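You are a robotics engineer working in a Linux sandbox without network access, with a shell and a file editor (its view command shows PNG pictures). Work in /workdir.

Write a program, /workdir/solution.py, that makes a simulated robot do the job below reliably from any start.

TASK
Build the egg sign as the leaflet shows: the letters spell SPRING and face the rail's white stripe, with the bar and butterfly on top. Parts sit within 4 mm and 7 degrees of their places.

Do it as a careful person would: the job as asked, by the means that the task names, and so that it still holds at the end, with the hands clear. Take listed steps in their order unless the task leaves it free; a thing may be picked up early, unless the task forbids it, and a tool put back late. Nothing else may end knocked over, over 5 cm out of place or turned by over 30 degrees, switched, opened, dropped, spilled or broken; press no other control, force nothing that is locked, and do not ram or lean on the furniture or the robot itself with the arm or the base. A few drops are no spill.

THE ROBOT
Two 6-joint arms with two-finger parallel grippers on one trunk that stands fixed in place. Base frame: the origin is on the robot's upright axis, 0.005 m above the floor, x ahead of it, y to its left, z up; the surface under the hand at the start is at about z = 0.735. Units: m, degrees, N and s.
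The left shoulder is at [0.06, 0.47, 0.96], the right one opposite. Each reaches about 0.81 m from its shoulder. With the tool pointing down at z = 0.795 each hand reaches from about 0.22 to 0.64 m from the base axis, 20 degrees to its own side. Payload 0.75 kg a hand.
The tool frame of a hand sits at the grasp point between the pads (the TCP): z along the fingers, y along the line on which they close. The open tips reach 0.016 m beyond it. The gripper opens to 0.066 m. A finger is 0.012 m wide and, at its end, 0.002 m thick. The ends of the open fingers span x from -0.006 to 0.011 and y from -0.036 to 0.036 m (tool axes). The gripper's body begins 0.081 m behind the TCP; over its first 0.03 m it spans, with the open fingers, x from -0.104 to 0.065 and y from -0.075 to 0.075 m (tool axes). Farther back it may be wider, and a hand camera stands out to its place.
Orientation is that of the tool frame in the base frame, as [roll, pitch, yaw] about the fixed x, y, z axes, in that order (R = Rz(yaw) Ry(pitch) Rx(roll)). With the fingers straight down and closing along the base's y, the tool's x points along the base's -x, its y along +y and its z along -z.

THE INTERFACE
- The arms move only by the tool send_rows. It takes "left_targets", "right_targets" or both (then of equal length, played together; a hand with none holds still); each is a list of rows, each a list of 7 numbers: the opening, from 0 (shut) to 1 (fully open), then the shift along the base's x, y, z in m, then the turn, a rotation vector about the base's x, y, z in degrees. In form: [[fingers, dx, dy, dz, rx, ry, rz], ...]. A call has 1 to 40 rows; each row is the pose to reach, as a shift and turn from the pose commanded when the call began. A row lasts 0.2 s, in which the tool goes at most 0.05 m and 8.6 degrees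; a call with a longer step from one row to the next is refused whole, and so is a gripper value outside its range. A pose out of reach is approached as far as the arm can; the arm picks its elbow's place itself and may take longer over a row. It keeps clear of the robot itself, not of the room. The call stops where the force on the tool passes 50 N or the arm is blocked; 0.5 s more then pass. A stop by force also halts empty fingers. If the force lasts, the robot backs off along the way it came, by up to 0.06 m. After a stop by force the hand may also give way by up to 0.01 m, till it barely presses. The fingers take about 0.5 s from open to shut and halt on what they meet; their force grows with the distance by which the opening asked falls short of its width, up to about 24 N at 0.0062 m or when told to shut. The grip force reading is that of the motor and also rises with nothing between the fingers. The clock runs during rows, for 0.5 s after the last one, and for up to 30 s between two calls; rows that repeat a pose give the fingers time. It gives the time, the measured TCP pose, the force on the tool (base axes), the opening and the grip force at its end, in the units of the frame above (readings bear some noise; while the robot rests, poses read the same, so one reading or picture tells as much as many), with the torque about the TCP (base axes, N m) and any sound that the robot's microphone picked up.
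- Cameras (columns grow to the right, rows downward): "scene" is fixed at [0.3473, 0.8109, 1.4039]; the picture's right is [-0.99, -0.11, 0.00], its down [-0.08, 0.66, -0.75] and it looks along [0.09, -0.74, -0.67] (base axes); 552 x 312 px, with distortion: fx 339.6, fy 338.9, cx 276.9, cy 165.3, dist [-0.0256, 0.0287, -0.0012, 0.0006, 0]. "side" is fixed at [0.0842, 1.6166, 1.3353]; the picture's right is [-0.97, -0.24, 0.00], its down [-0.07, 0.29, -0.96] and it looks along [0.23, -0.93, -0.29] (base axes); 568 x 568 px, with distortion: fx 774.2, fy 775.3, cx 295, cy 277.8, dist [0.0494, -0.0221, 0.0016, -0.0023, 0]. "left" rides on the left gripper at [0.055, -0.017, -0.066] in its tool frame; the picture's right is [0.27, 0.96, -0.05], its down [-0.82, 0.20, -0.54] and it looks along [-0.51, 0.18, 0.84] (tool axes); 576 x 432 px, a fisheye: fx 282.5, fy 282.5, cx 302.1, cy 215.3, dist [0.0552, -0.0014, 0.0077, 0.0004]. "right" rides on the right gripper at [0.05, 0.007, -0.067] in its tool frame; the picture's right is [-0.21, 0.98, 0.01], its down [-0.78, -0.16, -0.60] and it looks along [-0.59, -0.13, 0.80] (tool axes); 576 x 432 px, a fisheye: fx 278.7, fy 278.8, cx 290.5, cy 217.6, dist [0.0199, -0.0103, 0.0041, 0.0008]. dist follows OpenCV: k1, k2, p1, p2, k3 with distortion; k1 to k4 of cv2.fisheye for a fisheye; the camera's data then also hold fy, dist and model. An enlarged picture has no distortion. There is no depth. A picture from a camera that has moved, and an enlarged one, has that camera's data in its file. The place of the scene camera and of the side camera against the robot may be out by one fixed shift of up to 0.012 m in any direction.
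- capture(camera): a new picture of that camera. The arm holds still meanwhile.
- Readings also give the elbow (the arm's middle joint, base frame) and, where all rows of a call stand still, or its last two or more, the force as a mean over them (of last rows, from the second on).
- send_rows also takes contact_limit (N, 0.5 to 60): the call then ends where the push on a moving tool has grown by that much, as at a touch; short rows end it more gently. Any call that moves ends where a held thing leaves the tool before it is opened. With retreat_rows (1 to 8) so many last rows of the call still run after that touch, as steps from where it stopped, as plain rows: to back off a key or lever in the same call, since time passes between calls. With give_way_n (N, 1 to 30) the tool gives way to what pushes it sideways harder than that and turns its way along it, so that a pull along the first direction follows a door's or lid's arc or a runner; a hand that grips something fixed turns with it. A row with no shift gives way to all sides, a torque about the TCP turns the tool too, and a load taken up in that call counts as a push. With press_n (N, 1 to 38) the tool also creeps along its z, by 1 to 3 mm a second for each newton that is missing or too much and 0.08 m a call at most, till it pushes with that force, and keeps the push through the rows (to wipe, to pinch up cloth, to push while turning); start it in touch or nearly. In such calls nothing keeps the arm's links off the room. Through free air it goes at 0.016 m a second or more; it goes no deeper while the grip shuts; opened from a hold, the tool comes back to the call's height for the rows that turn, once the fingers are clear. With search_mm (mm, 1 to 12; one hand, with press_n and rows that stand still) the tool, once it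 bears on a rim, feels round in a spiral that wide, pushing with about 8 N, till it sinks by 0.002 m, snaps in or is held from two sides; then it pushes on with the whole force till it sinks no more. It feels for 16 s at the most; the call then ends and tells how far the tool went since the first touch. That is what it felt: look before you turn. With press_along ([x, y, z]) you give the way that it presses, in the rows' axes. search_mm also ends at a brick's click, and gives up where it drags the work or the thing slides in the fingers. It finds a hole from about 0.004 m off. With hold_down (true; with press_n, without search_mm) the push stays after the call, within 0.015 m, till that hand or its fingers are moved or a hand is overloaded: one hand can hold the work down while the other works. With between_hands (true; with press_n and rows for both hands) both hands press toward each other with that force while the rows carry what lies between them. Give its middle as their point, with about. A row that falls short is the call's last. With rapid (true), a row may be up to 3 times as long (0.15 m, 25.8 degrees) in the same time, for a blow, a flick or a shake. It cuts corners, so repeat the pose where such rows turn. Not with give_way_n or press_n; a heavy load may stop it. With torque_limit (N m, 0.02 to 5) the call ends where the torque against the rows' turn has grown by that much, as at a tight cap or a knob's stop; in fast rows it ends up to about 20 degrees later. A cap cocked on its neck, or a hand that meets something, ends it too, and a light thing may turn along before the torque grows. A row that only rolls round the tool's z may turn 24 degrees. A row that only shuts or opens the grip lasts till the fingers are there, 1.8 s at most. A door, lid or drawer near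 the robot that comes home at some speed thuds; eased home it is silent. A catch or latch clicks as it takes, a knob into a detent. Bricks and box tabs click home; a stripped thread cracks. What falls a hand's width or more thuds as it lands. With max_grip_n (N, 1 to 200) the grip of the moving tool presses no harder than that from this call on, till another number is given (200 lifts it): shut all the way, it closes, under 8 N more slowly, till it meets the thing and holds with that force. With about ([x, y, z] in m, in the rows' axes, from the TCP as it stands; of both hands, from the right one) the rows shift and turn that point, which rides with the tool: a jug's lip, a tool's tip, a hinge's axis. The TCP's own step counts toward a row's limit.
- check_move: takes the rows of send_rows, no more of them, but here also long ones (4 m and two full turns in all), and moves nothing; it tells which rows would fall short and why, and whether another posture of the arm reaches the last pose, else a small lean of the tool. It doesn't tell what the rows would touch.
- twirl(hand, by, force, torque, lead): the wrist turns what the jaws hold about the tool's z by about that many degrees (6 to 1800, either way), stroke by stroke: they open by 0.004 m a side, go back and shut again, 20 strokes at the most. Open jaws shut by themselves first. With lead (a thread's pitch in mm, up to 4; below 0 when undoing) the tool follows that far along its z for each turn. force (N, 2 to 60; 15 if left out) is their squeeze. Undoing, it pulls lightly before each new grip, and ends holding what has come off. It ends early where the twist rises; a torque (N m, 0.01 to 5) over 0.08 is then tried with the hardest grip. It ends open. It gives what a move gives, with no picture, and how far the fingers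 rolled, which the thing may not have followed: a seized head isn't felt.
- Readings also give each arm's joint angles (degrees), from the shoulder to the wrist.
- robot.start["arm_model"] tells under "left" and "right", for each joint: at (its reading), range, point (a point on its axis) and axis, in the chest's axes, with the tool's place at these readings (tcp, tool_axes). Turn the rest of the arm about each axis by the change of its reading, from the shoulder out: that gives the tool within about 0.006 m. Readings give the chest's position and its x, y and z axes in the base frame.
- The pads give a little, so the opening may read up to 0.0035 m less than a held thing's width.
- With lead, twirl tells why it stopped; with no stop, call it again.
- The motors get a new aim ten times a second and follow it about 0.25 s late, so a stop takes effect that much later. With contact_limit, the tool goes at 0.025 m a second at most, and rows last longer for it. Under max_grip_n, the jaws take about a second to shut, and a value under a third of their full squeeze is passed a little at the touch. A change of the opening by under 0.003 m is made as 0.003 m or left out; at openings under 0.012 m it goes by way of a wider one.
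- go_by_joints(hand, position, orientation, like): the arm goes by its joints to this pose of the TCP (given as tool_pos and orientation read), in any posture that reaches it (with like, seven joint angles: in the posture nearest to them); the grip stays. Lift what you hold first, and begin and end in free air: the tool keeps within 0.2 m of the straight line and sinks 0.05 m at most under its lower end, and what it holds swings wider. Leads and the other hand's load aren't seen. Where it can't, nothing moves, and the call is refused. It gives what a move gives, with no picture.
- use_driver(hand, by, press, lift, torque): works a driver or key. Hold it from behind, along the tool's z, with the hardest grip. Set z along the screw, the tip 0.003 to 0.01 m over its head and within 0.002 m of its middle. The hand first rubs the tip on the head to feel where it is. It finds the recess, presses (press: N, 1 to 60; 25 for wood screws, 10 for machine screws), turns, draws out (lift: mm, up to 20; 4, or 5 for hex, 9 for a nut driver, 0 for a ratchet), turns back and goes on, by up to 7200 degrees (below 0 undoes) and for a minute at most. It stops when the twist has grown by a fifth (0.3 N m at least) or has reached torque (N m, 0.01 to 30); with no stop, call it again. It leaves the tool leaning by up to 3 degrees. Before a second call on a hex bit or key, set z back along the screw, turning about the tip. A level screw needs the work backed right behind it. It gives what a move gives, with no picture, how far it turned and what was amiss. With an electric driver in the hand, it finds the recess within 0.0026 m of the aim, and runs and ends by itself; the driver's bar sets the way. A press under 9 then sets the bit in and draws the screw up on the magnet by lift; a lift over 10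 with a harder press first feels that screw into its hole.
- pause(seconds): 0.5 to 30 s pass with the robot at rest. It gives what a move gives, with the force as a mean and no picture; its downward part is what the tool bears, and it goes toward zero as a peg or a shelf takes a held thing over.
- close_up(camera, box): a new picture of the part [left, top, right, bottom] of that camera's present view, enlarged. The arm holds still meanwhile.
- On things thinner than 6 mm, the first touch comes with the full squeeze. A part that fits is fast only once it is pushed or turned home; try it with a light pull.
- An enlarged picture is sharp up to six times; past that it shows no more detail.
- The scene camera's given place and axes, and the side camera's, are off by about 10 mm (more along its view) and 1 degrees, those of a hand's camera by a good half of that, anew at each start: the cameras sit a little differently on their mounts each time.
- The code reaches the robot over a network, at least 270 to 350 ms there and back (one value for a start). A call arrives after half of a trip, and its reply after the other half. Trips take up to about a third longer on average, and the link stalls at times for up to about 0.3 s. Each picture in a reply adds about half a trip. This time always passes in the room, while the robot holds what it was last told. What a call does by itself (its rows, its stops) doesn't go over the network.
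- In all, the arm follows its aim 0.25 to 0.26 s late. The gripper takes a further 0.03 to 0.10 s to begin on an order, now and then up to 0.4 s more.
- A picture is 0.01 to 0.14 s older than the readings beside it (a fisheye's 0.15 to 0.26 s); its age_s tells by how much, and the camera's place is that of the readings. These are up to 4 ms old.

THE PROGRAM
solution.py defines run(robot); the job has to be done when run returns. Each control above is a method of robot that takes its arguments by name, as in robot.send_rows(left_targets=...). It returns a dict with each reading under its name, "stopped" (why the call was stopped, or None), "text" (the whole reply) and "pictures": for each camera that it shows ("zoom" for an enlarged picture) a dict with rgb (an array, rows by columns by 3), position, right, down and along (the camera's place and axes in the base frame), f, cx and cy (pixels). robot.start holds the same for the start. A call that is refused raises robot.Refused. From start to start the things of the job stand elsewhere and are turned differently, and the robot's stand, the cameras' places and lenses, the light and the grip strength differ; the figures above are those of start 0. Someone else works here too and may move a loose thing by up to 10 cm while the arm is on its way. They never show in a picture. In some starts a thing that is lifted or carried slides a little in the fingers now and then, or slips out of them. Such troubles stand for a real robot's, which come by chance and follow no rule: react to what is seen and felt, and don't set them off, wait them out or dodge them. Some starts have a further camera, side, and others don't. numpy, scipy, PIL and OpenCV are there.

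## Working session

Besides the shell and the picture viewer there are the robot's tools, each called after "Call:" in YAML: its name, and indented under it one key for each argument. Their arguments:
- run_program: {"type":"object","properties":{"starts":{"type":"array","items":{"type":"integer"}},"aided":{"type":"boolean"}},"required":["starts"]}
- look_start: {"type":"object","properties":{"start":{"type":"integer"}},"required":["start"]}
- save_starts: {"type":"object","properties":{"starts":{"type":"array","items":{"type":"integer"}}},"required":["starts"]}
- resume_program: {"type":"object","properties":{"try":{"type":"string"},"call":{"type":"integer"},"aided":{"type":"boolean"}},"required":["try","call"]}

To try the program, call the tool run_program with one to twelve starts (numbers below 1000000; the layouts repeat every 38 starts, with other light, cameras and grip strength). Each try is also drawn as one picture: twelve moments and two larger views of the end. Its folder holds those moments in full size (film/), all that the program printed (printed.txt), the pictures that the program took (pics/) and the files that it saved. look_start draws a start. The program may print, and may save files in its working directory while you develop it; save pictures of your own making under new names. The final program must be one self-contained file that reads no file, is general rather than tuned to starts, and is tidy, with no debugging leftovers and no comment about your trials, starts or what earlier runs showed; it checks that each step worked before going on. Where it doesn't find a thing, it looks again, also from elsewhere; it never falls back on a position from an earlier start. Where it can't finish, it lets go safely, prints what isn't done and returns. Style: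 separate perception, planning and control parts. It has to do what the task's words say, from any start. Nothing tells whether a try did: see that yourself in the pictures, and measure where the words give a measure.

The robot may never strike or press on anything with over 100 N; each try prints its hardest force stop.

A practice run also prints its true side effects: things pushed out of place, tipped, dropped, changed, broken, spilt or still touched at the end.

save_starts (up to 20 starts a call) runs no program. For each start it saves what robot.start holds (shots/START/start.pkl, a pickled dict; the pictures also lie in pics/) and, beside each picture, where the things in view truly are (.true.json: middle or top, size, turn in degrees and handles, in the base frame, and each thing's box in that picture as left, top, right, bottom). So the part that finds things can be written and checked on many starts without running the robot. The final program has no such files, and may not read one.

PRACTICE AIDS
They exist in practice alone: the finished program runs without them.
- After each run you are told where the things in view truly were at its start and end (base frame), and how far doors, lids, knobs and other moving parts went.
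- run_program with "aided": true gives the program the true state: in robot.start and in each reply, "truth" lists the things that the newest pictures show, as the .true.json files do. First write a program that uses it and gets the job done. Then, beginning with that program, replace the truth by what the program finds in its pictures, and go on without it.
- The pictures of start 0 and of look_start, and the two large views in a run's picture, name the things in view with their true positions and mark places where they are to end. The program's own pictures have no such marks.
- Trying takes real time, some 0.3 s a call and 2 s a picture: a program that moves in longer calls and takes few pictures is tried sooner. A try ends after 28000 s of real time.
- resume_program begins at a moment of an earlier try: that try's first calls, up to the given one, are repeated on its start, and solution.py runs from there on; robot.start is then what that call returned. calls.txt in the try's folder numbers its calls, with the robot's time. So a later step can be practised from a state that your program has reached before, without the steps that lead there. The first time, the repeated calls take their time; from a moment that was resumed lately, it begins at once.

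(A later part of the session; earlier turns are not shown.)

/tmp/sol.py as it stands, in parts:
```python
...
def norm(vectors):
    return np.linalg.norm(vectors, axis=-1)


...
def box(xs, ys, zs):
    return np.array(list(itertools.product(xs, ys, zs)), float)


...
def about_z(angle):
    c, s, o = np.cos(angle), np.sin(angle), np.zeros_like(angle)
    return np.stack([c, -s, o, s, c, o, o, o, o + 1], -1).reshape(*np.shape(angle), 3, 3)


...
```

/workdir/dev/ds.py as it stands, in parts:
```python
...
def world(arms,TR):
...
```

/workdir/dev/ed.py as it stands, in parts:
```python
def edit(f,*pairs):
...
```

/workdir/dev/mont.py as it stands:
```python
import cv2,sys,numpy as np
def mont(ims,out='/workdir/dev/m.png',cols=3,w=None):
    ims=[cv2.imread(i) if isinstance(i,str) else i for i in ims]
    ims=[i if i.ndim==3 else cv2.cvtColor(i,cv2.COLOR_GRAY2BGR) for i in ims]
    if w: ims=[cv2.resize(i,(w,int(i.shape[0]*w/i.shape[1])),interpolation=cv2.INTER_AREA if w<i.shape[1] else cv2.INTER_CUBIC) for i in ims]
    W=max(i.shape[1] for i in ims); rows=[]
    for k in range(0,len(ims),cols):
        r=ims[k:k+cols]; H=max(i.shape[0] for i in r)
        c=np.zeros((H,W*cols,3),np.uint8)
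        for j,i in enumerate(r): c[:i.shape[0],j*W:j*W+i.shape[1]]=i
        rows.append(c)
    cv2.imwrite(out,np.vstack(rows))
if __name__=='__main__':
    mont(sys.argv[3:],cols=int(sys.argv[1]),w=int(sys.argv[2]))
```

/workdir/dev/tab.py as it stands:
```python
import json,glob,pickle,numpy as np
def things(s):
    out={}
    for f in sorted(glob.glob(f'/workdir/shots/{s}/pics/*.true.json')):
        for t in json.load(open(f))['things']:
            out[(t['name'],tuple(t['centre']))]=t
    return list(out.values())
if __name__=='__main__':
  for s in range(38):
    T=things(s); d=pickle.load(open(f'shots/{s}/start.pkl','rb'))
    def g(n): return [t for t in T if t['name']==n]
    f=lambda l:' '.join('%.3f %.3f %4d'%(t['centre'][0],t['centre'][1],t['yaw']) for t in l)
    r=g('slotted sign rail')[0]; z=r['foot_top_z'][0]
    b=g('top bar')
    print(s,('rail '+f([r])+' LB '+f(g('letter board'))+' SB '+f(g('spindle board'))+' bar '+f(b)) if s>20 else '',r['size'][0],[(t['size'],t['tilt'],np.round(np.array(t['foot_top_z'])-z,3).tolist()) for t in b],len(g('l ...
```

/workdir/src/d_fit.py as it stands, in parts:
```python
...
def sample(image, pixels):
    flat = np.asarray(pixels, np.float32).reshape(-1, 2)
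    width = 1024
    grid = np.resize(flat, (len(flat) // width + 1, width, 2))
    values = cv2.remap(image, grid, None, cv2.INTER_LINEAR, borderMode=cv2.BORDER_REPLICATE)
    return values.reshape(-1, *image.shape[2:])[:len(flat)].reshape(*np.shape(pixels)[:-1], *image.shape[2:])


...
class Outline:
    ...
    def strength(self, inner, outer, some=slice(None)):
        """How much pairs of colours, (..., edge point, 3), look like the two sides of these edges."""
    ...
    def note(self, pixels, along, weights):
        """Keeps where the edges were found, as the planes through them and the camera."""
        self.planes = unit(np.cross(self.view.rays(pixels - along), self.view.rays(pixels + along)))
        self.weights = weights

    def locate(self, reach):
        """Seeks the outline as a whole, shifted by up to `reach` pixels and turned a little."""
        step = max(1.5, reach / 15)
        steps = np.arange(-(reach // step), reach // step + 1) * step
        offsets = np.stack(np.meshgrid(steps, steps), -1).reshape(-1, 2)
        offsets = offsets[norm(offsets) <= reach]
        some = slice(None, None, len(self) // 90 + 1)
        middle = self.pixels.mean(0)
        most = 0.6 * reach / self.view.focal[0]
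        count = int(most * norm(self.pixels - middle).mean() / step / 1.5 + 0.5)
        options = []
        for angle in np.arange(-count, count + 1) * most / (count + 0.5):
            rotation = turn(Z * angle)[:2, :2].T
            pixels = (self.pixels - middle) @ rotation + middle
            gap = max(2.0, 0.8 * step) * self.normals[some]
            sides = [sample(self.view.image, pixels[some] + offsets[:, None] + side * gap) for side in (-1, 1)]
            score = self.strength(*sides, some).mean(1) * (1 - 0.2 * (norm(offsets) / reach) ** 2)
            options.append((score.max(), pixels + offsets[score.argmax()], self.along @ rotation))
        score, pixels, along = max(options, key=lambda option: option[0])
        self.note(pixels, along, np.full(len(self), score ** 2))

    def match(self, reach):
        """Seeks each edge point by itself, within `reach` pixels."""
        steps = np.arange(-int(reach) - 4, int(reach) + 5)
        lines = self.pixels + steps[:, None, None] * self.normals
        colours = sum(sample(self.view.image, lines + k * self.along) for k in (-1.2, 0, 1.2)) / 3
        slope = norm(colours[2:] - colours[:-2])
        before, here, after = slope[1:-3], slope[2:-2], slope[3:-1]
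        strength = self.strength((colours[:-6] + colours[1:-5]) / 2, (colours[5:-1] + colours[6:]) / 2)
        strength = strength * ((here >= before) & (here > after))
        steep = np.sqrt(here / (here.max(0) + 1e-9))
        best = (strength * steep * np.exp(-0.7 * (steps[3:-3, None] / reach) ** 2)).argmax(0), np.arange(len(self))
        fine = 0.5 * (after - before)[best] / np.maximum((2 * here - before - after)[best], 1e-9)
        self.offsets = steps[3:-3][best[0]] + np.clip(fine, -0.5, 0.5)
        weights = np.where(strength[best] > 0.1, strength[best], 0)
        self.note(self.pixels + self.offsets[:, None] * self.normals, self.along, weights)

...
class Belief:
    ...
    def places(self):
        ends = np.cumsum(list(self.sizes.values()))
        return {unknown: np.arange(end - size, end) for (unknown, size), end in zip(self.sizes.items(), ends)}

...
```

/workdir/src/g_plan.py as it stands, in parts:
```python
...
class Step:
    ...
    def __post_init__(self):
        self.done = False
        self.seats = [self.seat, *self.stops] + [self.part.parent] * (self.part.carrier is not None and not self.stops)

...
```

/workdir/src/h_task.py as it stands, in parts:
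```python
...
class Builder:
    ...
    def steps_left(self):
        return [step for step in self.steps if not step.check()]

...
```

```bash
cd /workdir && for f in dev/main2.py dev/main3.py dev/dr.py dev/t19.py dev/rp.py dev/rec.py dev/build.py dev/ed.py; do echo "#### $f"; cat $f; done
```

```text
#### dev/main2.py
import sys; sys.path.insert(0,'/workdir/dev')
from rec import *
RESUME=None
def run(robot):
    r=Recorder(robot); STATE['r']=r; STATE['most']=8
    b=restore(*RESUME)[0] if RESUME else Builder(r)
    try: print(b.build()); b.withdraw()
    except KeyboardInterrupt: print('too many troubles')
    except Exception: traceback.print_exc(-2)
    r.save(); print(sum(s.done for s in b.steps),'done',STATE.get('troubles',0),'troubles',round(time.time()-STATE['t']),round(time.process_time()))
#### dev/main3.py
# dev: lets each small part fall somewhere on its way and records the views of the search
import sys; sys.path.insert(0,'/workdir/dev')
from rec import *
def drop(b,step,rng):
    arm=b.holder; hold=b.planner.next_hold(step,arm)[1]
    goal=hold.over(step,step.depth+.012)@shift(z=-.03)
    way=np.r_[[arm.true_angles()],b.room.route(arm,goal)[0]]; L=np.r_[0,np.cumsum(sweep(way)+1e-6)]; u=rng.random()*L[-1]
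    arm.glide([*way[1:][L[1:]<u],np.array([np.interp(u,L,c) for c in way.T])])
    log('drop',at=step.part.position.round(3))
    arm.set_fingers(arm.opening+.008); arm.set_fingers(FULL_OPENING); b.note_lost(step.part); arm.held=None
def run(robot):
    r=Recorder(robot); STATE['r']=r; b=Builder(r); b.survey(); rng=np.random.default_rng(int(r.start['left_tool_pos'][0]*1e4))
    s=b.planner.slide(b.steps); s and b.slide_rail(*s)
    for k in [0,6,9,1,7,3,5,2]:
        step=b.steps[k]
        try:
            b.take(step,b.planner.first_hold(step)); drop(b,step,rng)
            centre=np.r_[step.part.position[:2],b.world.height+.03]; arm=b.free_arms(centre)[0]; b.park(arm.other)
            outward=unit((centre-arm.kinematics.shoulder)*(1,1,0)); region=centre+box((-.1,0,.1),(-.1,0,.1),[0]); views=[]
            for side in (-1,1,0):
                b.watch(arm,region,outward*abs(side)+side*np.cross(Z,outward)-2*Z); views+=b.look([arm],[])
            checkpoint(b,step,views,dict(r.truth))
        except b.troubles as e: log('TROUBLE %s'%e); b.attempt(b.regroup)
#### dev/dr.py
# the recorded drops
from rp import *
def drops(prefix='025'):
    for d in sorted(glob.glob('/workdir/runs/%s*/ck'%prefix)):
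        run=d.split('/')[-2]; begin(run)
        for f in sorted(os.listdir(d)):
            got=restore(run,int(f[:-4]))
            if len(got)<4: continue
            b,step,views,T=got; k=b.steps.index(step); L=T[tname(step.part)]
            others=[p.corners.mean(0) for p in b.world.known if tname(p)==tname(step.part)]+[c for r,nm,c in SEEN if r==run and nm==tname(step.part)]
            t=max(L,key=lambda t:min([norm(c-t['centre']) for c in others]+[9])); SEEN.append((run,tname(step.part),np.array(t['centre'])))
            yield run,b,step,views,t
SEEN=[]
if __name__=='__main__':
    IM=[]
    for run,b,step,views,t in drops():
        v=min(views,key=lambda v:norm(v.project(np.array(t['centre']))-(288,130))); p=np.clip(v.project(np.array(t['centre'])),60,v.size-60).astype(int)
        im=cv2.resize(draw(v,[])[p[1]-60:p[1]+60,p[0]-60:p[0]+60],None,fx=2,fy=2,interpolation=cv2.INTER_CUBIC); cv2.putText(im,'%s %s t%s'%(run[-3:],step.part.name[:5],t.get('tilt')),(2,14),0,.5,(0,0,255),1); IM.append(im)
    mont(IM,cols=8)
#### dev/t19.py
from rp import *
b,r=begin('025_start130'); IM=[]
_c=dv.Eyes.calibrate
def cal(self,view):
    if r.n in(24,26):
        s=self.belief.snapshot(); rail=self.world.rail; a=draw(view,[rail])
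        f=Fit(self.belief,[(view,rail)],[rail]); f.draw(); print(f.reaches().values()); o=list(f.outlines.values())[0]
        f=self.fit([view],[rail]); print(f.agreement([rail]),view.sees(carry(rail.drawing,RAIL_TOP),[]).mean(),b.arms[1].errors.state[:6]/DEG); IM.extend([a[:160,180:520],draw(view,[rail])[:160,180:520]]); self.belief.restore(s)
    return _c(self,view)
dv.Eyes.calibrate=cal
try: b.survey()
except Trouble: pass
mont(IM,cols=2,w=680)
#### dev/rp.py
# offline replay helpers
from rec import *
import rec
def begin(run,n=0):
    os.system('mkdir -p /tmp/rp%d; rm -rf /tmp/rp%d/*'%((os.getpid(),)*2)); os.chdir('/tmp/rp%d'%os.getpid()); os.system('ln -sfn /tmp/rp%d /tmp/rp_last'%os.getpid())
    r=Recorder(Exact('/workdir/runs/%s/rec.pkl'%run,n)); STATE['r']=r
    return (restore(run,n)[0] if n else Builder(r)),r
def survey_views(run,most=16):
    """a fresh builder and the survey's views, whatever moves the program would make now"""
    b,r=begin(run); views=[]
    class R:
        def capture(s,camera): return s.o
    b.eyes.robot=R(); first=None
    for i,name,k,o in entries('/workdir/runs/%s/rec.pkl'%run):
        if isinstance(o,str): continue
        r.note(o)
        if name in('send_rows','go_by_joints'):
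            for a in b.arms:
                if a.side+'_targets' in k or k.get('hand')==a.side: a.take_reading(o)
        if name=='close_up': views=views[:8 if len(views)<16 else 16]; break
        if name=='capture':
            b.eyes.robot.o=o; views+=b.eyes.pictures([b.arms[k['camera']=='right']])
            if len(views)>=most: break
    return b,r,views
#### dev/rec.py
# dev: recording / replaying robot, comparison with truth
from dv import *
import dv,traceback,os
class Recorder:
    def __init__(s,robot):
        s.r=robot; s.start=robot.start; s.Refused=robot.Refused; s.truth={}; s.note(robot.start); s.n=0; s.last=robot.start
        s.f=open('rec.pkl' if not isinstance(robot,Exact) else '/dev/null','wb'); s.keep('start',{},robot.start)
    def keep(s,*e): pickle.dump((s.n,*e),s.f); s.f.flush()
    def note(s,o):
        by={}
        for t in o.get('truth') or []: by.setdefault(t['name'],[]).append(t)
        for k,v in by.items():
            old=s.truth.get(k)
            if old and k not in('letter egg','beaded spindle','top bar','wooden butterfly') and len(v)==len(old)==1 and norm(np.array(v[0]['centre'])-old[0]['centre'])>.012: log('  (true: %s moved %s)'%(k,((np.array(v[0]['centre'])-old[0]['centre'])/MM).round()))
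        s.truth.update(by)
    def __getattr__(s,name):
        def f(**k):
            try: o=getattr(s.r,name)(**k)
            except s.Refused as e: s.keep(name,k,str(e)); raise
            s.n+=1; s.keep(name,k,o); s.note(o)
            if 'clock' in o: s.last=o
            for l in o.get('text','').split('\n'):
                if any(w in l for w in('reach','sound','thud')): log('  (%s)'%l[:150])
            return o
        return f
def entries(f):
    with open(f,'rb') as h:
        while h.peek(1): yield pickle.load(h)
class Replay:
    Refused=RuntimeError
    def __init__(s,f): s.log=pickle.load(open(f,'rb')); s.start=s.log[0][2]; s.i=1
    def reading(s):
        while s.i<len(s.log) and s.log[s.i][0]=='send_rows': s.i+=1
        return [l[2] for l in s.log[:s.i] if 'clock' in l[2]][-1]
    def capture(s,camera,box=None):
        s.reading(); s.i+=1; return s.log[s.i-1][2]
    close_up=capture
def replay_arms():
    def send(self,commands,fingers=None): self.take_reading(self.robot.r.reading()); self.command=self.angles
    dv.Arm.send=send; dv.Room.route=lambda s,arm,goal:([arm.kinematics.solve(goal)[0]],0)
TN={'rail':'slotted sign rail','letter board':'letter board','spindle board':'spindle board','bar':'top bar','butterfly':'wooden butterfly'}
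def tname(b): return TN.get(b.name) or ('letter egg' if b.name.startswith('egg') else 'beaded spindle')
def versus(b,truth):
    c=b.point(*(b.shape.corners.min(0)+b.shape.corners.max(0))/2); T=truth.get(tname(b))
    if not T: return None
    t=min(T,key=lambda t:norm(c-t['centre'])); per=360 if b.name[:3] in('rai','egg') or 'board' in b.name else 180
    return (c-t['centre'])/MM,0 if tname(b)=='beaded spindle' else (yaw_of(b.pose)/DEG-t['yaw']+per/2)%per-per/2,t
def report(w,truth,bodies=None):
    out=[]
    for b in bodies or w.bases+[w.bar]:
        v=versus(b,truth) if b in w.known else None
        out.append(b.name[:3]+(' %.0f,%.0f,%.0f/%.0f'%(*v[0],v[1]) if v else ' -')+(' tilt %.0f/%.0f'%(np.arccos(abs(b.pose[2,2]))/DEG,v[2]['tilt']) if v and b is w.bar else ''))
    return ' | '.join(out)

STATE={'t':time.time()}
def log(what,arm=None,miss=None,**k):
    r=STATE['r']; o=[what]
    if what=='state':
        b=k['builder']; checkpoint(b); done=[s.part for s in b.steps if s.done]; new=[p for p in done if p not in STATE.get('done',[])]; first='done' not in STATE; STATE['done']=done
        if not new and not first: return
        o=['DONE',report(b.world,r.truth,None if first else [b.world.rail]+new),'%ds'%(time.time()-STATE['t'])]; k={}
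    if what.startswith('TROUBLE'):
        STATE['troubles']=STATE.get('troubles',0)+1
        if STATE['troubles']>STATE.get('most',99): raise KeyboardInterrupt
    if what=='look':
        os.makedirs('ov',exist_ok=True); kn=k.pop('known'); V=k.pop('views')
        for i,v in enumerate(V): cv2.imwrite('ov/%03d.jpg'%(r.n-len(V)+1+i),draw(v,kn))
        if not k['lost']: return
    if miss is not None: o.append('%.1f,%.1f,%.1f/%.1f,%.1f,%.1f'%(*miss[:3]/MM,*miss[3:]/DEG))
    if arm: o.append('op%.1f F%.0f,%.0f,%.0f'%(arm.opening/MM,*r.last[arm.side+'_force']))
    o+=['%s=%s'%(a,'%.4g'%b if isinstance(b,float) else b) for a,b in k.items()]
    with open('log.txt','a') as f: print('#%d'%r.n,*o,file=f)
dv.log=log
class Exact:
    class Refused(Exception): pass
    def __init__(s,f,n=0):
        s.it=entries(f); e=next(s.it); s.start=e[3]
        while e[0]<n: e=next(s.it)
    def __getattr__(s,name):
        def f(**k):
            i,n,kk,o=next(s.it); assert n==name,(i,n,name)
            if isinstance(o,str): raise s.Refused(o)
            return o
        return f
MOVES=[]
_follow=dv.Arm.follow; _send=dv.Arm.send
def _f(self,path,free=True,shake=0.): self._want=path[-1]; _follow(self,path,free,shake); MOVES[-1].update(free=free,heading=self.heading)
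def _s(self,commands,fingers=None,**k):
    m=dict(side=self.side,q0=self.angles,c0=self.command,c=np.array(commands),want=self.__dict__.pop('_want',None),held=self.held is not None)
    try: return _send(self,commands,fingers,**k)
    finally: m.update(q=self.angles,n=STATE['r'].n,F=STATE['r'].last[self.side+'_force'],M=STATE['r'].last[self.side+'_moment']); MOVES.append(m)
dv.Arm.follow=_f; dv.Arm.send=_s
Recorder.save=lambda s:pickle.dump(MOVES,open('moves.pkl','wb'))

class _P(pickle.Pickler):
    def persistent_id(s,o): return 'robot' if isinstance(o,Recorder) else None
class _U(pickle.Unpickler):
    def persistent_load(s,i): return STATE['r']
    def find_class(s,m,n): return STATE['r'].Refused if n=='Refused' else super().find_class(m,n)
def checkpoint(*things):
    os.makedirs('ck',exist_ok=True)
    with open('ck/%03d.pkl'%STATE['r'].n,'wb') as f: _P(f).dump(things)
def restore(run,n):
    STATE['r'].n=n; return _U(open('/workdir/runs/%s/ck/%03d.pkl'%(run,n),'rb')).load()
#### dev/build.py
# concatenates the source parts into one file, without the log statements
import ast,glob,re,sys
text=''.join(open(f).read() for f in sorted(glob.glob('/workdir/src/*.py')))
drop=set()
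for n in ast.walk(ast.parse(text)):
    if isinstance(n,ast.Expr):
        v=n.value.body if isinstance(n.value,ast.IfExp) else n.value
        if isinstance(v,ast.Call) and getattr(v.func,'id','')=='log': drop|=set(range(n.lineno,n.end_lineno+1))
text=''.join(l for i,l in enumerate(text.splitlines(True),1) if i not in drop)
text=re.sub(r'\n+(# =====)',r'\n\n\n\1',text)
compile(text,'solution','exec'); assert not re.search(r'(?<![\w.])log\(\'',text)
open(sys.argv[1] if len(sys.argv)>1 else '/workdir/solution.py','w').write(text)
print(len(text.splitlines()),'lines;',sum(len(l)>120 for l in text.splitlines()),'long')
#### dev/ed.py
def edit(f,*pairs):
    f='/workdir/src/'+f if '/' not in f else f
    s=open(f).read()
    for a,b in pairs:
        if isinstance(a,tuple):
            assert s.count(a[0])==1,('start',s.count(a[0]),a[0]); i=s.index(a[0]); j=s.index(a[1],i) if a[1] else len(s); s=s[:i]+b+s[j:]
        else:
            assert s.count(a)==1,(s.count(a),a); s=s.replace(a,b)
    open(f,'w').write(s)
```

```bash
cd /workdir && export OMP_NUM_THREADS=1 && cat dev/dv.py && cd dev && time python t19.py && cat /tmp/rp_last/log.txt
```

```text
# dev: load the source parts into one namespace, drawing helpers
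import glob,sys,pickle,time,json
sys.path.insert(0,'/workdir/dev')
for _f in sorted(glob.glob('/workdir/src/*.py')): exec(compile(open(_f).read(),_f,'exec'),globals())
from mont import mont
from tab import things
np.set_printoptions(precision=3,suppress=True,linewidth=200)
def draw(view,bodies,others=(),k=1):
    im=np.ascontiguousarray(np.clip(view.image*200,0,255).astype(np.uint8)[...,::-1]); im=cv2.resize(im,None,fx=k,fy=k,interpolation=cv2.INTER_CUBIC)
    for b in bodies:
        o=Outline(view,b,others or bodies)
        if not len(o): continue
        for p,a in zip(o.pixels,o.agreement()): cv2.circle(im,tuple((((p+.5)*k-.5)*8).astype(int)),8,(0,255,0) if a else (0,0,255),-1,cv2.LINE_AA,3)
    return im
def truthpose(t): return flat_pose(*t['centre'][:2],t['yaw']*DEG,t['foot_top_z'][0])
def edge_report(outlines,minn=30,lim=.1):
    """mean offset of each model line over many fitted views, in drawing mm"""
    by={}
    for o in outlines:
        o.project();o.match(7); sh=o.body.shape; a,b=sh._table[:2]
        T=inverse(o.view.camera.pose)@o.body.pose; m=o.planes@T[:3,:3]; r=(o.planes*carry(T,o.points)).sum(1)
        d=norm(o.points[:,None]-a)+norm(o.points[:,None]-b)-norm(a-b); idx=d.argmin(1)
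        for i in np.flatnonzero((o.weights>.2)&(d.min(1)<1e-7)): by.setdefault((o.body.name,idx[i]),(sh,[]))[1].append(np.r_[m[i],-r[i]/sh.mm])
    for (n,i),(sh,v) in sorted(by.items()):
        v=np.array(v)
        if len(v)<minn: continue
        x=np.zeros(3)
        for s in (3,2,1,.5,.4,.4):
            w=1/(1+((v[:,:3]@x-v[:,3])/s)**2)**2; x=np.linalg.solve(v[:,:3].T@(v[:,:3]*w[:,None])+np.eye(3)*.01*w.sum(),v[:,:3].T@(w*v[:,3]))
        if norm(x)>lim: print(n,(sh._table[0][i]/sh.mm).round(1),(sh._table[1][i]/sh.mm).round(1),len(v),'%.2f'%w.mean(),x.round(2))
dict_values([np.float64(59.60620293085938)])
(np.float64(0.7018589045486866), 99) 1.0 [-0.385  0.299  0.569 -5.497  2.399 -1.578]
dict_values([np.float64(58.93370412469767)])
(np.float64(0.737190548447577), 101) 1.0 [-0.525  0.064  0.449 -5.489  2.285 -1.763]
#6 chose body=rail share=1 found=True
#8 calibrate good=1 errors=[-0.1 -0.1 -0.   1.6 -0.9 -0.5]
#10 calibrate good=2 errors=[-0.1 -0.1 -0.   1.7 -0.9 -0.5]
#12 calibrate good=3 errors=[-0.1 -0.2 -0.   1.8 -0.9 -0.3]
#14 scores rai=100/99
#16 scores rai=100/85
#18 scores rai=96/28
#21 scores rai=100/54
#24 calibrate good=0 errors=[0. 0. 0. 0. 0. 0.]
#26 calibrate good=0 errors=[0. 0. 0. 0. 0. 0.]
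#28 calibrate good=0 errors=[0. 0. 0. 0. 0. 0.]
#30 calibrate good=0 errors=[0. 0. 0. 0. 0. 0.]
#32 calibrate good=1 errors=[ 0.1  0.4  0.2 -2.7  0.  -1.3]
#34 calibrate good=2 errors=[ 0.2  0.4  0.2 -2.8  0.  -1.2]
real	0m3.899s
user	0m3.634s
sys	0m0.176s
```

View /workdir/dev/m.png

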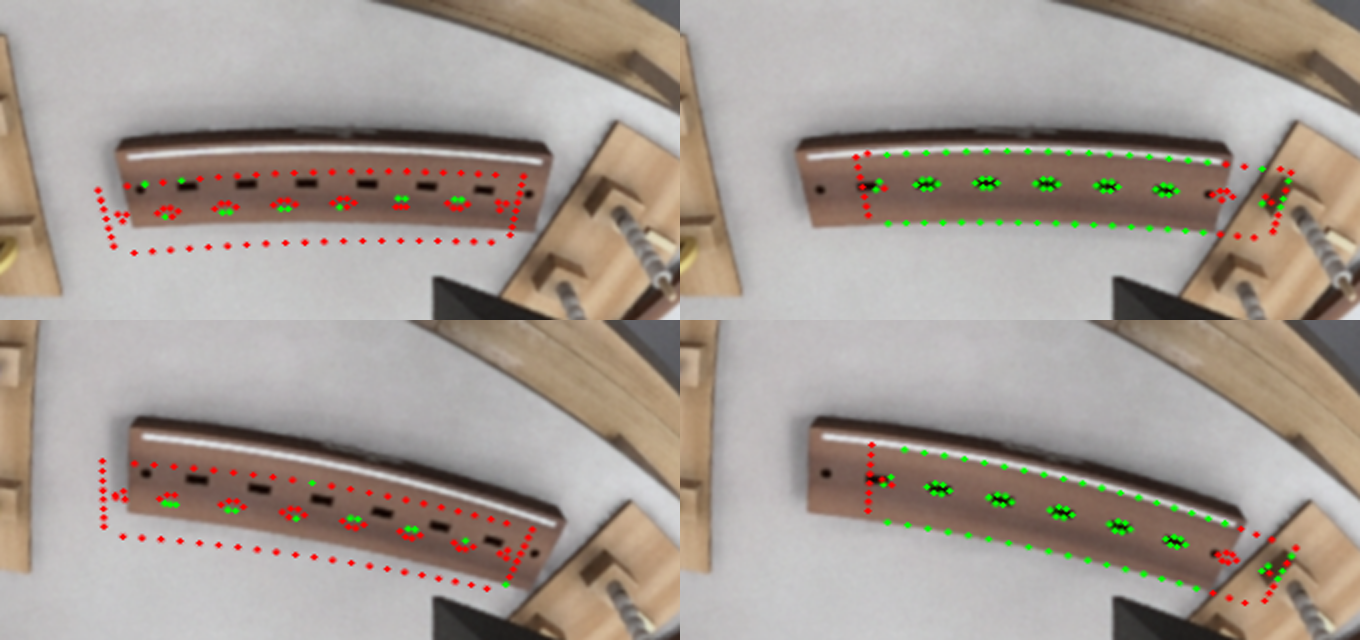

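```bash
cd /workdir && export OMP_NUM_THREADS=1 && cp -r src dev/src_024 && cat > /tmp/e.py <<'EOF'
import sys; sys.path.insert(0,'/workdir/dev')
from ed import edit
edit('d_fit.py',(('    def locate(self, reach):','    def match(self, reach):'),'''    def locate(self, reach):
        """Seeks the outline as a whole, shifted by up to `reach` pixels and turned a little: first in rough steps,
        then more finely round the best places."""
        step = max(1.5, reach / 15)
        middle = self.pixels.mean(0)
        most = 0.6 * reach / self.view.focal[0]
        count = int(most * norm(self.pixels - middle).mean() / step / 1.5 + 0.5)
        strides = np.array([step, step, most / (count + 0.5)])
        some = slice(None, None, len(self) // 90 + 1)

        def placed(moves, pixels):
            return (pixels - middle) @ about_z(-moves[..., 2])[..., :2, :2] + middle + moves[..., None, :2]

        def rate(moves, gap):
            pixels = placed(moves, self.pixels[some])
            sides = [sample(self.view.image, pixels + side * max(2.0, gap) * self.normals[some]) for side in (-1, 1)]
            return self.strength(*sides, some).mean(1) * (1 - 0.2 * (norm(moves[:, :2]) / reach) ** 2)

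        steps = np.arange(-(reach // step), reach // step + 1)
        moves = box(steps, steps, range(-count, count + 1)) * strides
        moves = moves[norm(moves[:, :2]) <= reach]
        moves = moves[np.argsort(-rate(moves, 0.8 * step))[:16]]
        moves = (moves[:, None] + box(*[(-1, 0, 1)] * 3) * strides / 3).reshape(-1, 3)
        scores = rate(moves, 0.6 * step)
        best = moves[scores.argmax()]
        self.note(placed(best, self.pixels), self.along @ about_z(-best[2])[:2, :2], np.full(len(self), scores.max() ** 2))

'''))
EOF
python /tmp/e.py && cd dev && time python t19.py; cat /tmp/rp_last/log.txt | tail -8; cat bench.py; ls -d ../runs/*/rec.pkl | wc -l
```

```text
dict_values([np.float64(59.60650135118378)])
(np.float64(1.0), 99) 1.0 [ 0.042  0.297  0.202 -2.729  0.125 -1.367]
dict_values([np.float64(3.4715951232932367)])
(np.float64(1.0), 102) 1.0 [ 0.24   0.319  0.162 -2.8    0.281 -1.057]
#12 calibrate good=3 errors=[-0.1 -0.2 -0.   1.8 -1.  -0.3]
#14 scores rai=100/99
#16 scores rai=100/85
#18 scores rai=96/28
#21 scores rai=100/54
#24 calibrate good=1 errors=[ 0.   0.3  0.2 -2.7  0.1 -1.4]
#26 calibrate good=2 errors=[ 0.2  0.3  0.2 -2.8  0.3 -1.1]
#28 calibrate good=3 errors=[ 0.3  0.3  0.2 -2.9  0.2 -1. ]
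# replays every action of recorded runs from its checkpoint, tolerant of other moves; collects the scores of wanted bodies
from rp import *
import collections
class End(Exception): pass
class Tolerant(Exact):
    def __init__(s,E,n,m): s.E=[e for e in E if n<e[0]<=m and not isinstance(e[3],str)]; s.start=E[0][3]; s.last=[e[3] for e in E if e[0]<=n and 'clock' in e[3]][-1]
    def __getattr__(s,name):
        def f(**k):
            if name in('send_rows','go_by_joints'):
                side=k.get('hand') or list(k)[0].split('_')[0]
                while s.E and s.E[0][1] in('send_rows','go_by_joints'):
                    kk=s.E[0][2]; rows=kk.get(side+'_targets')
                    if kk.get('hand')!=side and (not rows or name=='send_rows' and abs(rows[0][0]-k[side+'_targets'][0][0])>.03): break
                    s.last=s.E.pop(0)[3]
                return dict(s.last,stopped=None)
            while s.E and s.E[0][1] in('send_rows','go_by_joints'): s.last=s.E.pop(0)[3]
            while name=='capture' and s.E and s.E[0][1]=='close_up': s.E.pop(0)
            if not s.E or s.E[0][1]!=name or s.E[0][2]['camera']!=k['camera']: raise End
            return s.E.pop(0)[3]
        return f
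def send(self,commands,fingers=None):
    self.fingers=self.fingers if fingers is None else float(np.clip(fingers,0,1))
    self.take_reading(self.robot.r.send_rows(**{self.side+'_targets':[[self.fingers]]})); self.command=self.angles
dv.Arm.send=send; dv.Arm.follow=lambda s,*a,**k:s.send(None); dv.Arm.joint_path=lambda s,t:s.kinematics.solve(np.array(t))[0]
dv.Room.route=lambda s,arm,goal:([arm.kinematics.solve(goal)[0]],0); dv.Room.viewpoint=lambda s,arm,*a,**k:arm.tool.pose
_pic=dv.Eyes.picture
def pic(self,arm):
    T=arm.robot.r
    while T.E and T.E[0][1] in('send_rows','go_by_joints'): T.last=T.E.pop(0)[3]
    for a in (arm,arm.other):
        if np.abs(np.array(a.joint_readings)-T.last[a.side+'_joint angles']).max()>1: a.take_reading(T.last)
    arm.robot.n=T.E[0][0]-1 if T.E else 0
    return _pic(self,arm)
dv.Eyes.picture=pic
ROWS=[]
_up=dv.Eyes.update
def up(self,views,wanted):
    got={}; old=dv.Fit.agreement
    def ag(f,bodies): v=old(f,bodies); got.setdefault(bodies[0],v); return v
    dv.Fit.agreement=ag
    try: lost=_up(self,views,wanted)
    finally: dv.Fit.agreement=old
    for b,(s,c) in got.items():
        if any(o.rides_on(b) for o in wanted) and c>0: ROWS.append((RUN,STATE['r'].n,b.name,s,c,b in lost))
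    return lost
dv.Eyes.update=up
dv.Planner.slide=(lambda f:lambda s,steps:f(s,steps) if "#%d == slide"%STATE["r"].n in open("/workdir/runs/%s/log.txt"%RUN).read() else None)(dv.Planner.slide)
dv.log=lambda *a,**k:None
def actions(run,only=None,patch=None):
    global RUN; RUN=run
    E=list(entries('/workdir/runs/%s/rec.pkl'%run)); cks=sorted(int(f[:-4]) for f in os.listdir('/workdir/runs/%s/ck'%run))
    if E[1][0]>1: E[0]=(E[1][0]-1,*E[0][1:])
    for n,m in zip(cks,cks[1:]+[9999]):
        if only and not n<only<=m: continue
        STATE['r']=r=Recorder(Tolerant(E,n,m)); b=restore(run,n)[0]; STATE['b']=b
        if patch: patch(b)
        left=[s for s in b.steps if not s.done]
        try: left and b.advance(left)
        except (End,Trouble): pass
def repaint(b):
    for body in b.world.known:
        for k,p in body.paints.items():
            if k in EGG_PAINTS: body.paints[k]=(*p[:2],float(os.environ.get('HUE',p[2])),PAINTS[k][3],p[4])
if __name__=='__main__':
    os.chdir('/tmp')
    for run in sys.argv[2:]: actions(run,patch=repaint)
    pickle.dump(ROWS,open('/tmp/bench_%s.pkl'%sys.argv[1],'wb'))
    by=collections.defaultdict(list)
    for row in ROWS: by[row[2].split()[0]+('B' if 'board' in row[2] else '')].append(row[3])
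    for k,v in by.items(): print(k,len(v),(np.percentile(v,[0,2,10,50])*100).round())
    print(' '.join('%s#%d:%s=%.0f/%d%s'%(r[9:],n,b[:3],100*s,c,'L'*l) for r,n,b,s,c,l in sorted(ROWS,key=lambda r:r[3])[:22]))
23
real	0m3.667s
user	0m3.477s
sys	0m0.170s
```

```bash
cd /workdir/dev && export OMP_NUM_THREADS=1 && ls -la /tmp/bench_* ; (time python bench.py loc 023_start100 023_start101 023_start102 023_start103 023_start104 023_start107 > /tmp/b_loc.txt) 2>&1 | grep real & (cd /workdir/dev; time python dr.py); wait; cat /tmp/b_loc.txt
```

```text
-rw-r--r-- 1 agent agent  9484 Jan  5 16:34 /tmp/bench_a.pkl
-rw-r--r-- 1 agent agent 17565 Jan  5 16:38 /tmp/bench_b.pkl
real	0m0.843s
real	0m1.314s
user	0m0.946s
sys	0m0.247s
```

View /workdir/dev/m.png

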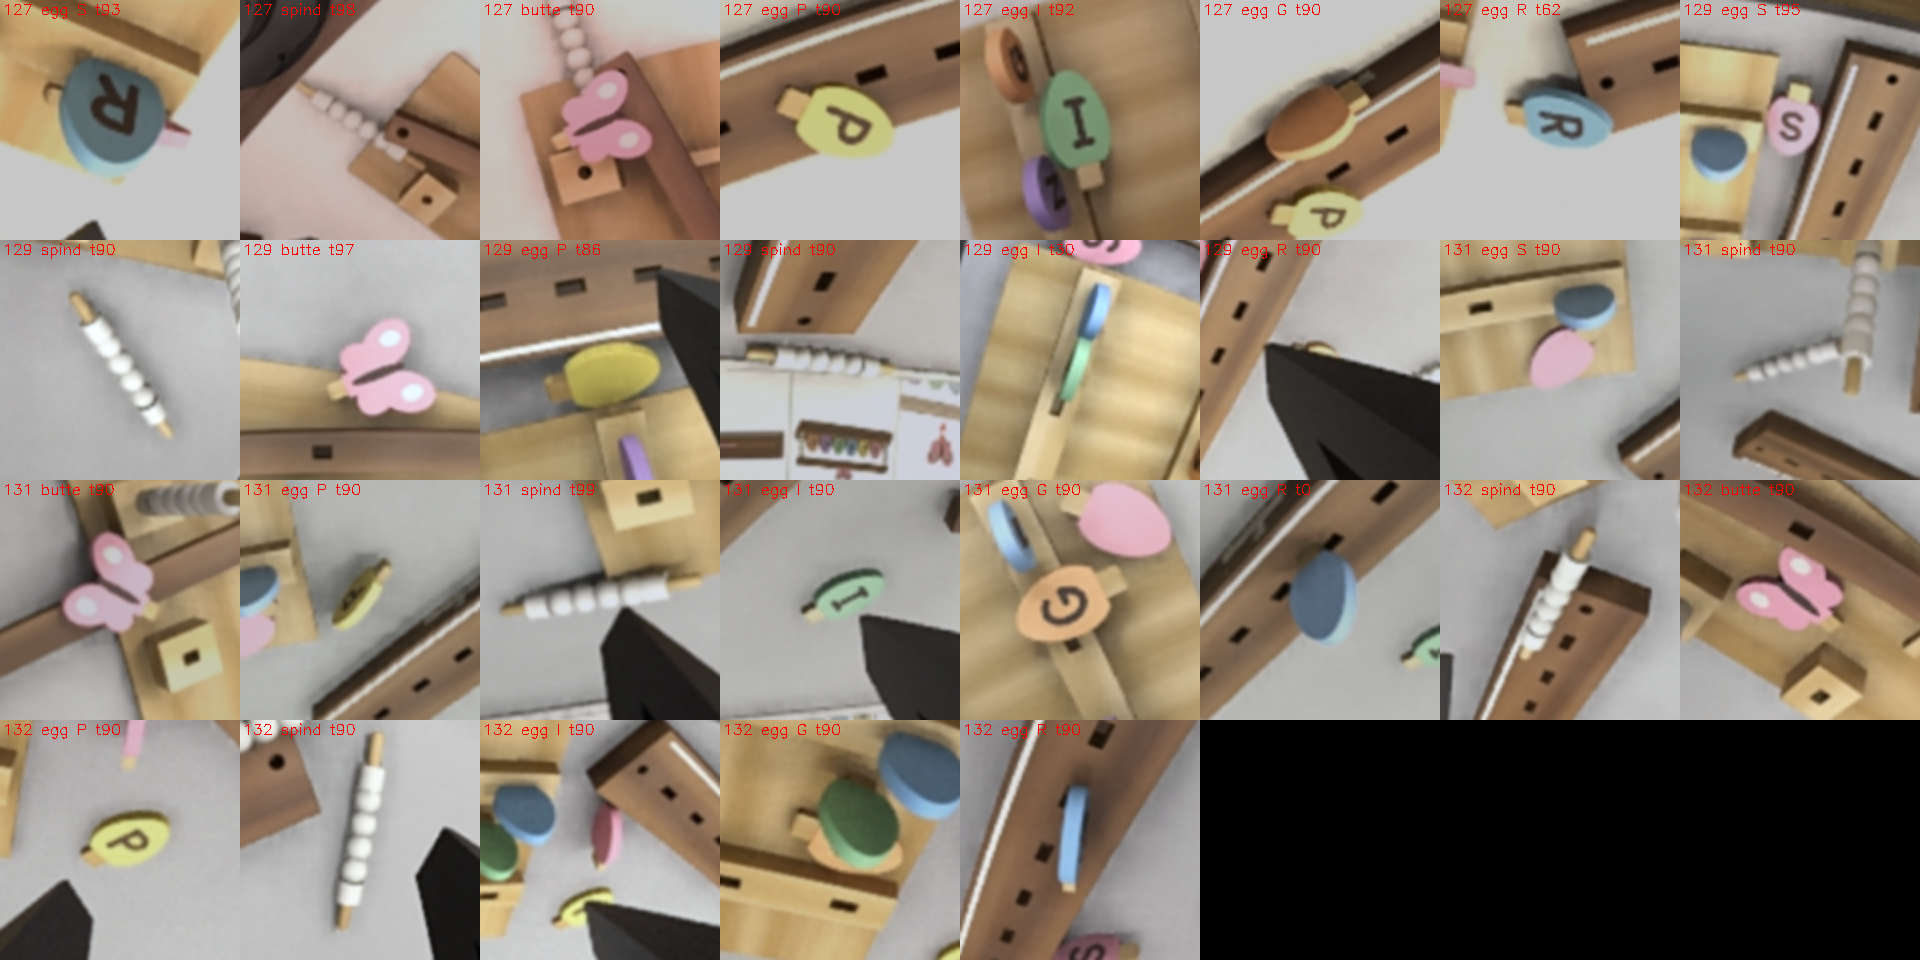

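```bash
cd /workdir/dev && export OMP_NUM_THREADS=1 && ls -d ../runs/*/rec.pkl; python bench.py loc 023_start100 2>&1 | tail -5
```

```text
../runs/022_start30/rec.pkl
../runs/022_start33/rec.pkl
../runs/022_start37/rec.pkl
../runs/022_start41/rec.pkl
../runs/022_start6/rec.pkl
../runs/023_start100/rec.pkl
../runs/023_start101/rec.pkl
../runs/023_start102/rec.pkl
../runs/023_start103/rec.pkl
../runs/023_start104/rec.pkl
../runs/023_start107/rec.pkl
../runs/023_start108/rec.pkl
../runs/023_start110/rec.pkl
../runs/023_start111/rec.pkl
../runs/023_start112/rec.pkl
../runs/023_start114/rec.pkl
../runs/023_start115/rec.pkl
../runs/025_start127/rec.pkl
../runs/025_start128/rec.pkl
../runs/025_start129/rec.pkl
../runs/025_start130/rec.pkl
../runs/025_start131/rec.pkl
../runs/025_start132/rec.pkl
                             ~~~~~~~^^^^^^^^^^^^^^^^^^^
  File "/workdir/dev/bench.py", line 57, in actions
    left=[s for s in b.steps if not s.done]
                                    ^^^^^^
AttributeError: 'Step' object has no attribute 'done'
```

```bash
cd /workdir/dev && export OMP_NUM_THREADS=1 && python - <<'EOF'
s=open('bench.py').read()
s=s.replace("left=[s for s in b.steps if not s.done]","""for s in b.steps:
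            if not hasattr(s,'done'): s.__post_init__()
        b.__dict__.setdefault('setbacks',0); b.world.__dict__.setdefault('two_sided',{*b.world.eggs,b.world.bar}); left=b.steps_left()""")
open('bench.py','w').write(s)
s=open('dv.py').read()
s=s.replace("import glob,sys,pickle,time,json","import glob,sys,pickle,time,json,os").replace("'/workdir/src/*.py'","os.environ.get('SRC','/workdir/src')+'/*.py'")
open('dv.py','w').write(s)
EOF
R="023_start100 023_start101 023_start102 023_start103 023_start107 023_start108"
(time python bench.py loc $R) > /tmp/b_loc.txt 2>&1 & (time SRC=/workdir/dev/src_024 python bench.py old $R) > /tmp/b_old.txt 2>&1; wait; cat /tmp/b_old.txt /tmp/b_loc.txt
```

```text
letterB 87 [82. 86. 93. 97.]
egg 288 [74. 83. 87. 95.]
rail 341 [80. 89. 93. 96.]
spindleB 36 [85. 87. 89. 91.]
spindle 85 [78. 82. 89. 93.]
bar 73 [81. 88. 91. 97.]
butterfly 43 [82. 82. 84. 89.]
103#425:egg=74/19 101#421:spi=78/411 108#195:egg=79/36 102#358:rai=80/517 101#507:bar=81/127 100#445:rai=81/549 101#413:spi=81/422 102#185:egg=82/332 100#172:egg=82/282 101#383:spi=82/94 103#619:but=82/54 107#228:let=82/100 108#484:but=83/258 108#167:egg=83/260 102#180:egg=83/296 103#268:egg=83/313 101#274:egg=83/296 102#503:but=83/370 102#65:egg=83/40 103#607:rai=84/550 102#483:but=84/56 102#498:but=84/284

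real	6m15.454s
user	6m6.393s
sys	0m3.634s
letterB 87 [82. 86. 92. 98.]
egg 288 [74. 83. 87. 95.]
rail 341 [80. 89. 93. 96.]
spindleB 36 [85. 87. 89. 92.]
spindle 85 [78. 82. 89. 93.]
bar 73 [81. 88. 91. 97.]
butterfly 43 [82. 82. 84. 89.]
103#425:egg=74/19 101#421:spi=78/411 102#65:egg=78/40 108#195:egg=79/36 102#358:rai=80/517 101#507:bar=81/127 100#445:rai=81/550 101#413:spi=81/421 102#185:egg=82/331 100#172:egg=82/282 101#383:spi=82/94 108#484:but=82/256 103#619:but=82/54 107#228:let=82/100 102#180:egg=83/296 102#503:but=83/370 108#167:egg=83/260 103#268:egg=83/314 101#274:egg=83/296 103#607:rai=84/550 102#268:egg=84/321 102#483:but=84/56

real	6m34.183s
user	6m27.630s
sys	0m2.525s
```

```bash
cd /workdir && rm -rf runs/02[0-4]*/pics && cp dev/main2.py solution.py && cat dev/tr.sh dev/fin.py && df -h . | tail -1
```

```text
for d in /workdir/runs/$1*; do echo "-- $(basename $d) enters $(grep -c ' enter ' $d/log.txt) puts $(grep -c '== put' $d/log.txt)"; grep 'TROUBLE\|  (\|lack\|hand over' $d/log.txt | cut -c1-${2:-110} | head -${3:-12}; done
# final errors of each part: true (from the last truth) and estimated (last checkpoint)
from rp import *
def true_errors(T):
    r=T['slotted sign rail'][0]; s=max(r['size'])/.34; R=flat_pose(*r['centre'][:2],r['yaw']*DEG,r['foot_top_z'][0]); out=[]
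    loc=lambda t:carry(inverse(R),t['centre'])/MM
    eggs=sorted(T['letter egg'],key=lambda t:loc(t)[0])
    return ' '.join('%.0f'%((t['yaw']-r['yaw']+180)%360-180) for t in eggs)+' bar tilt %s'%T['top bar'][0]['tilt']
for run in sorted(os.path.basename(d) for d in glob.glob('/workdir/runs/%s*'%sys.argv[1])):
    cks=sorted(int(f[:-4]) for f in os.listdir('/workdir/runs/%s/ck'%run)); n=543 if run=='023_start104' else cks[-1]
    b,r=begin(run,n)
    print(run[9:],' '.join('%.1f/%.0f'%(norm(s.errors()[0]).max()/MM,s.errors()[1]/DEG) for s in b.steps),(b.steps[8].errors()[0]/MM).round(1).tolist())
/dev/vda        252G   11G   71G  14% /
```

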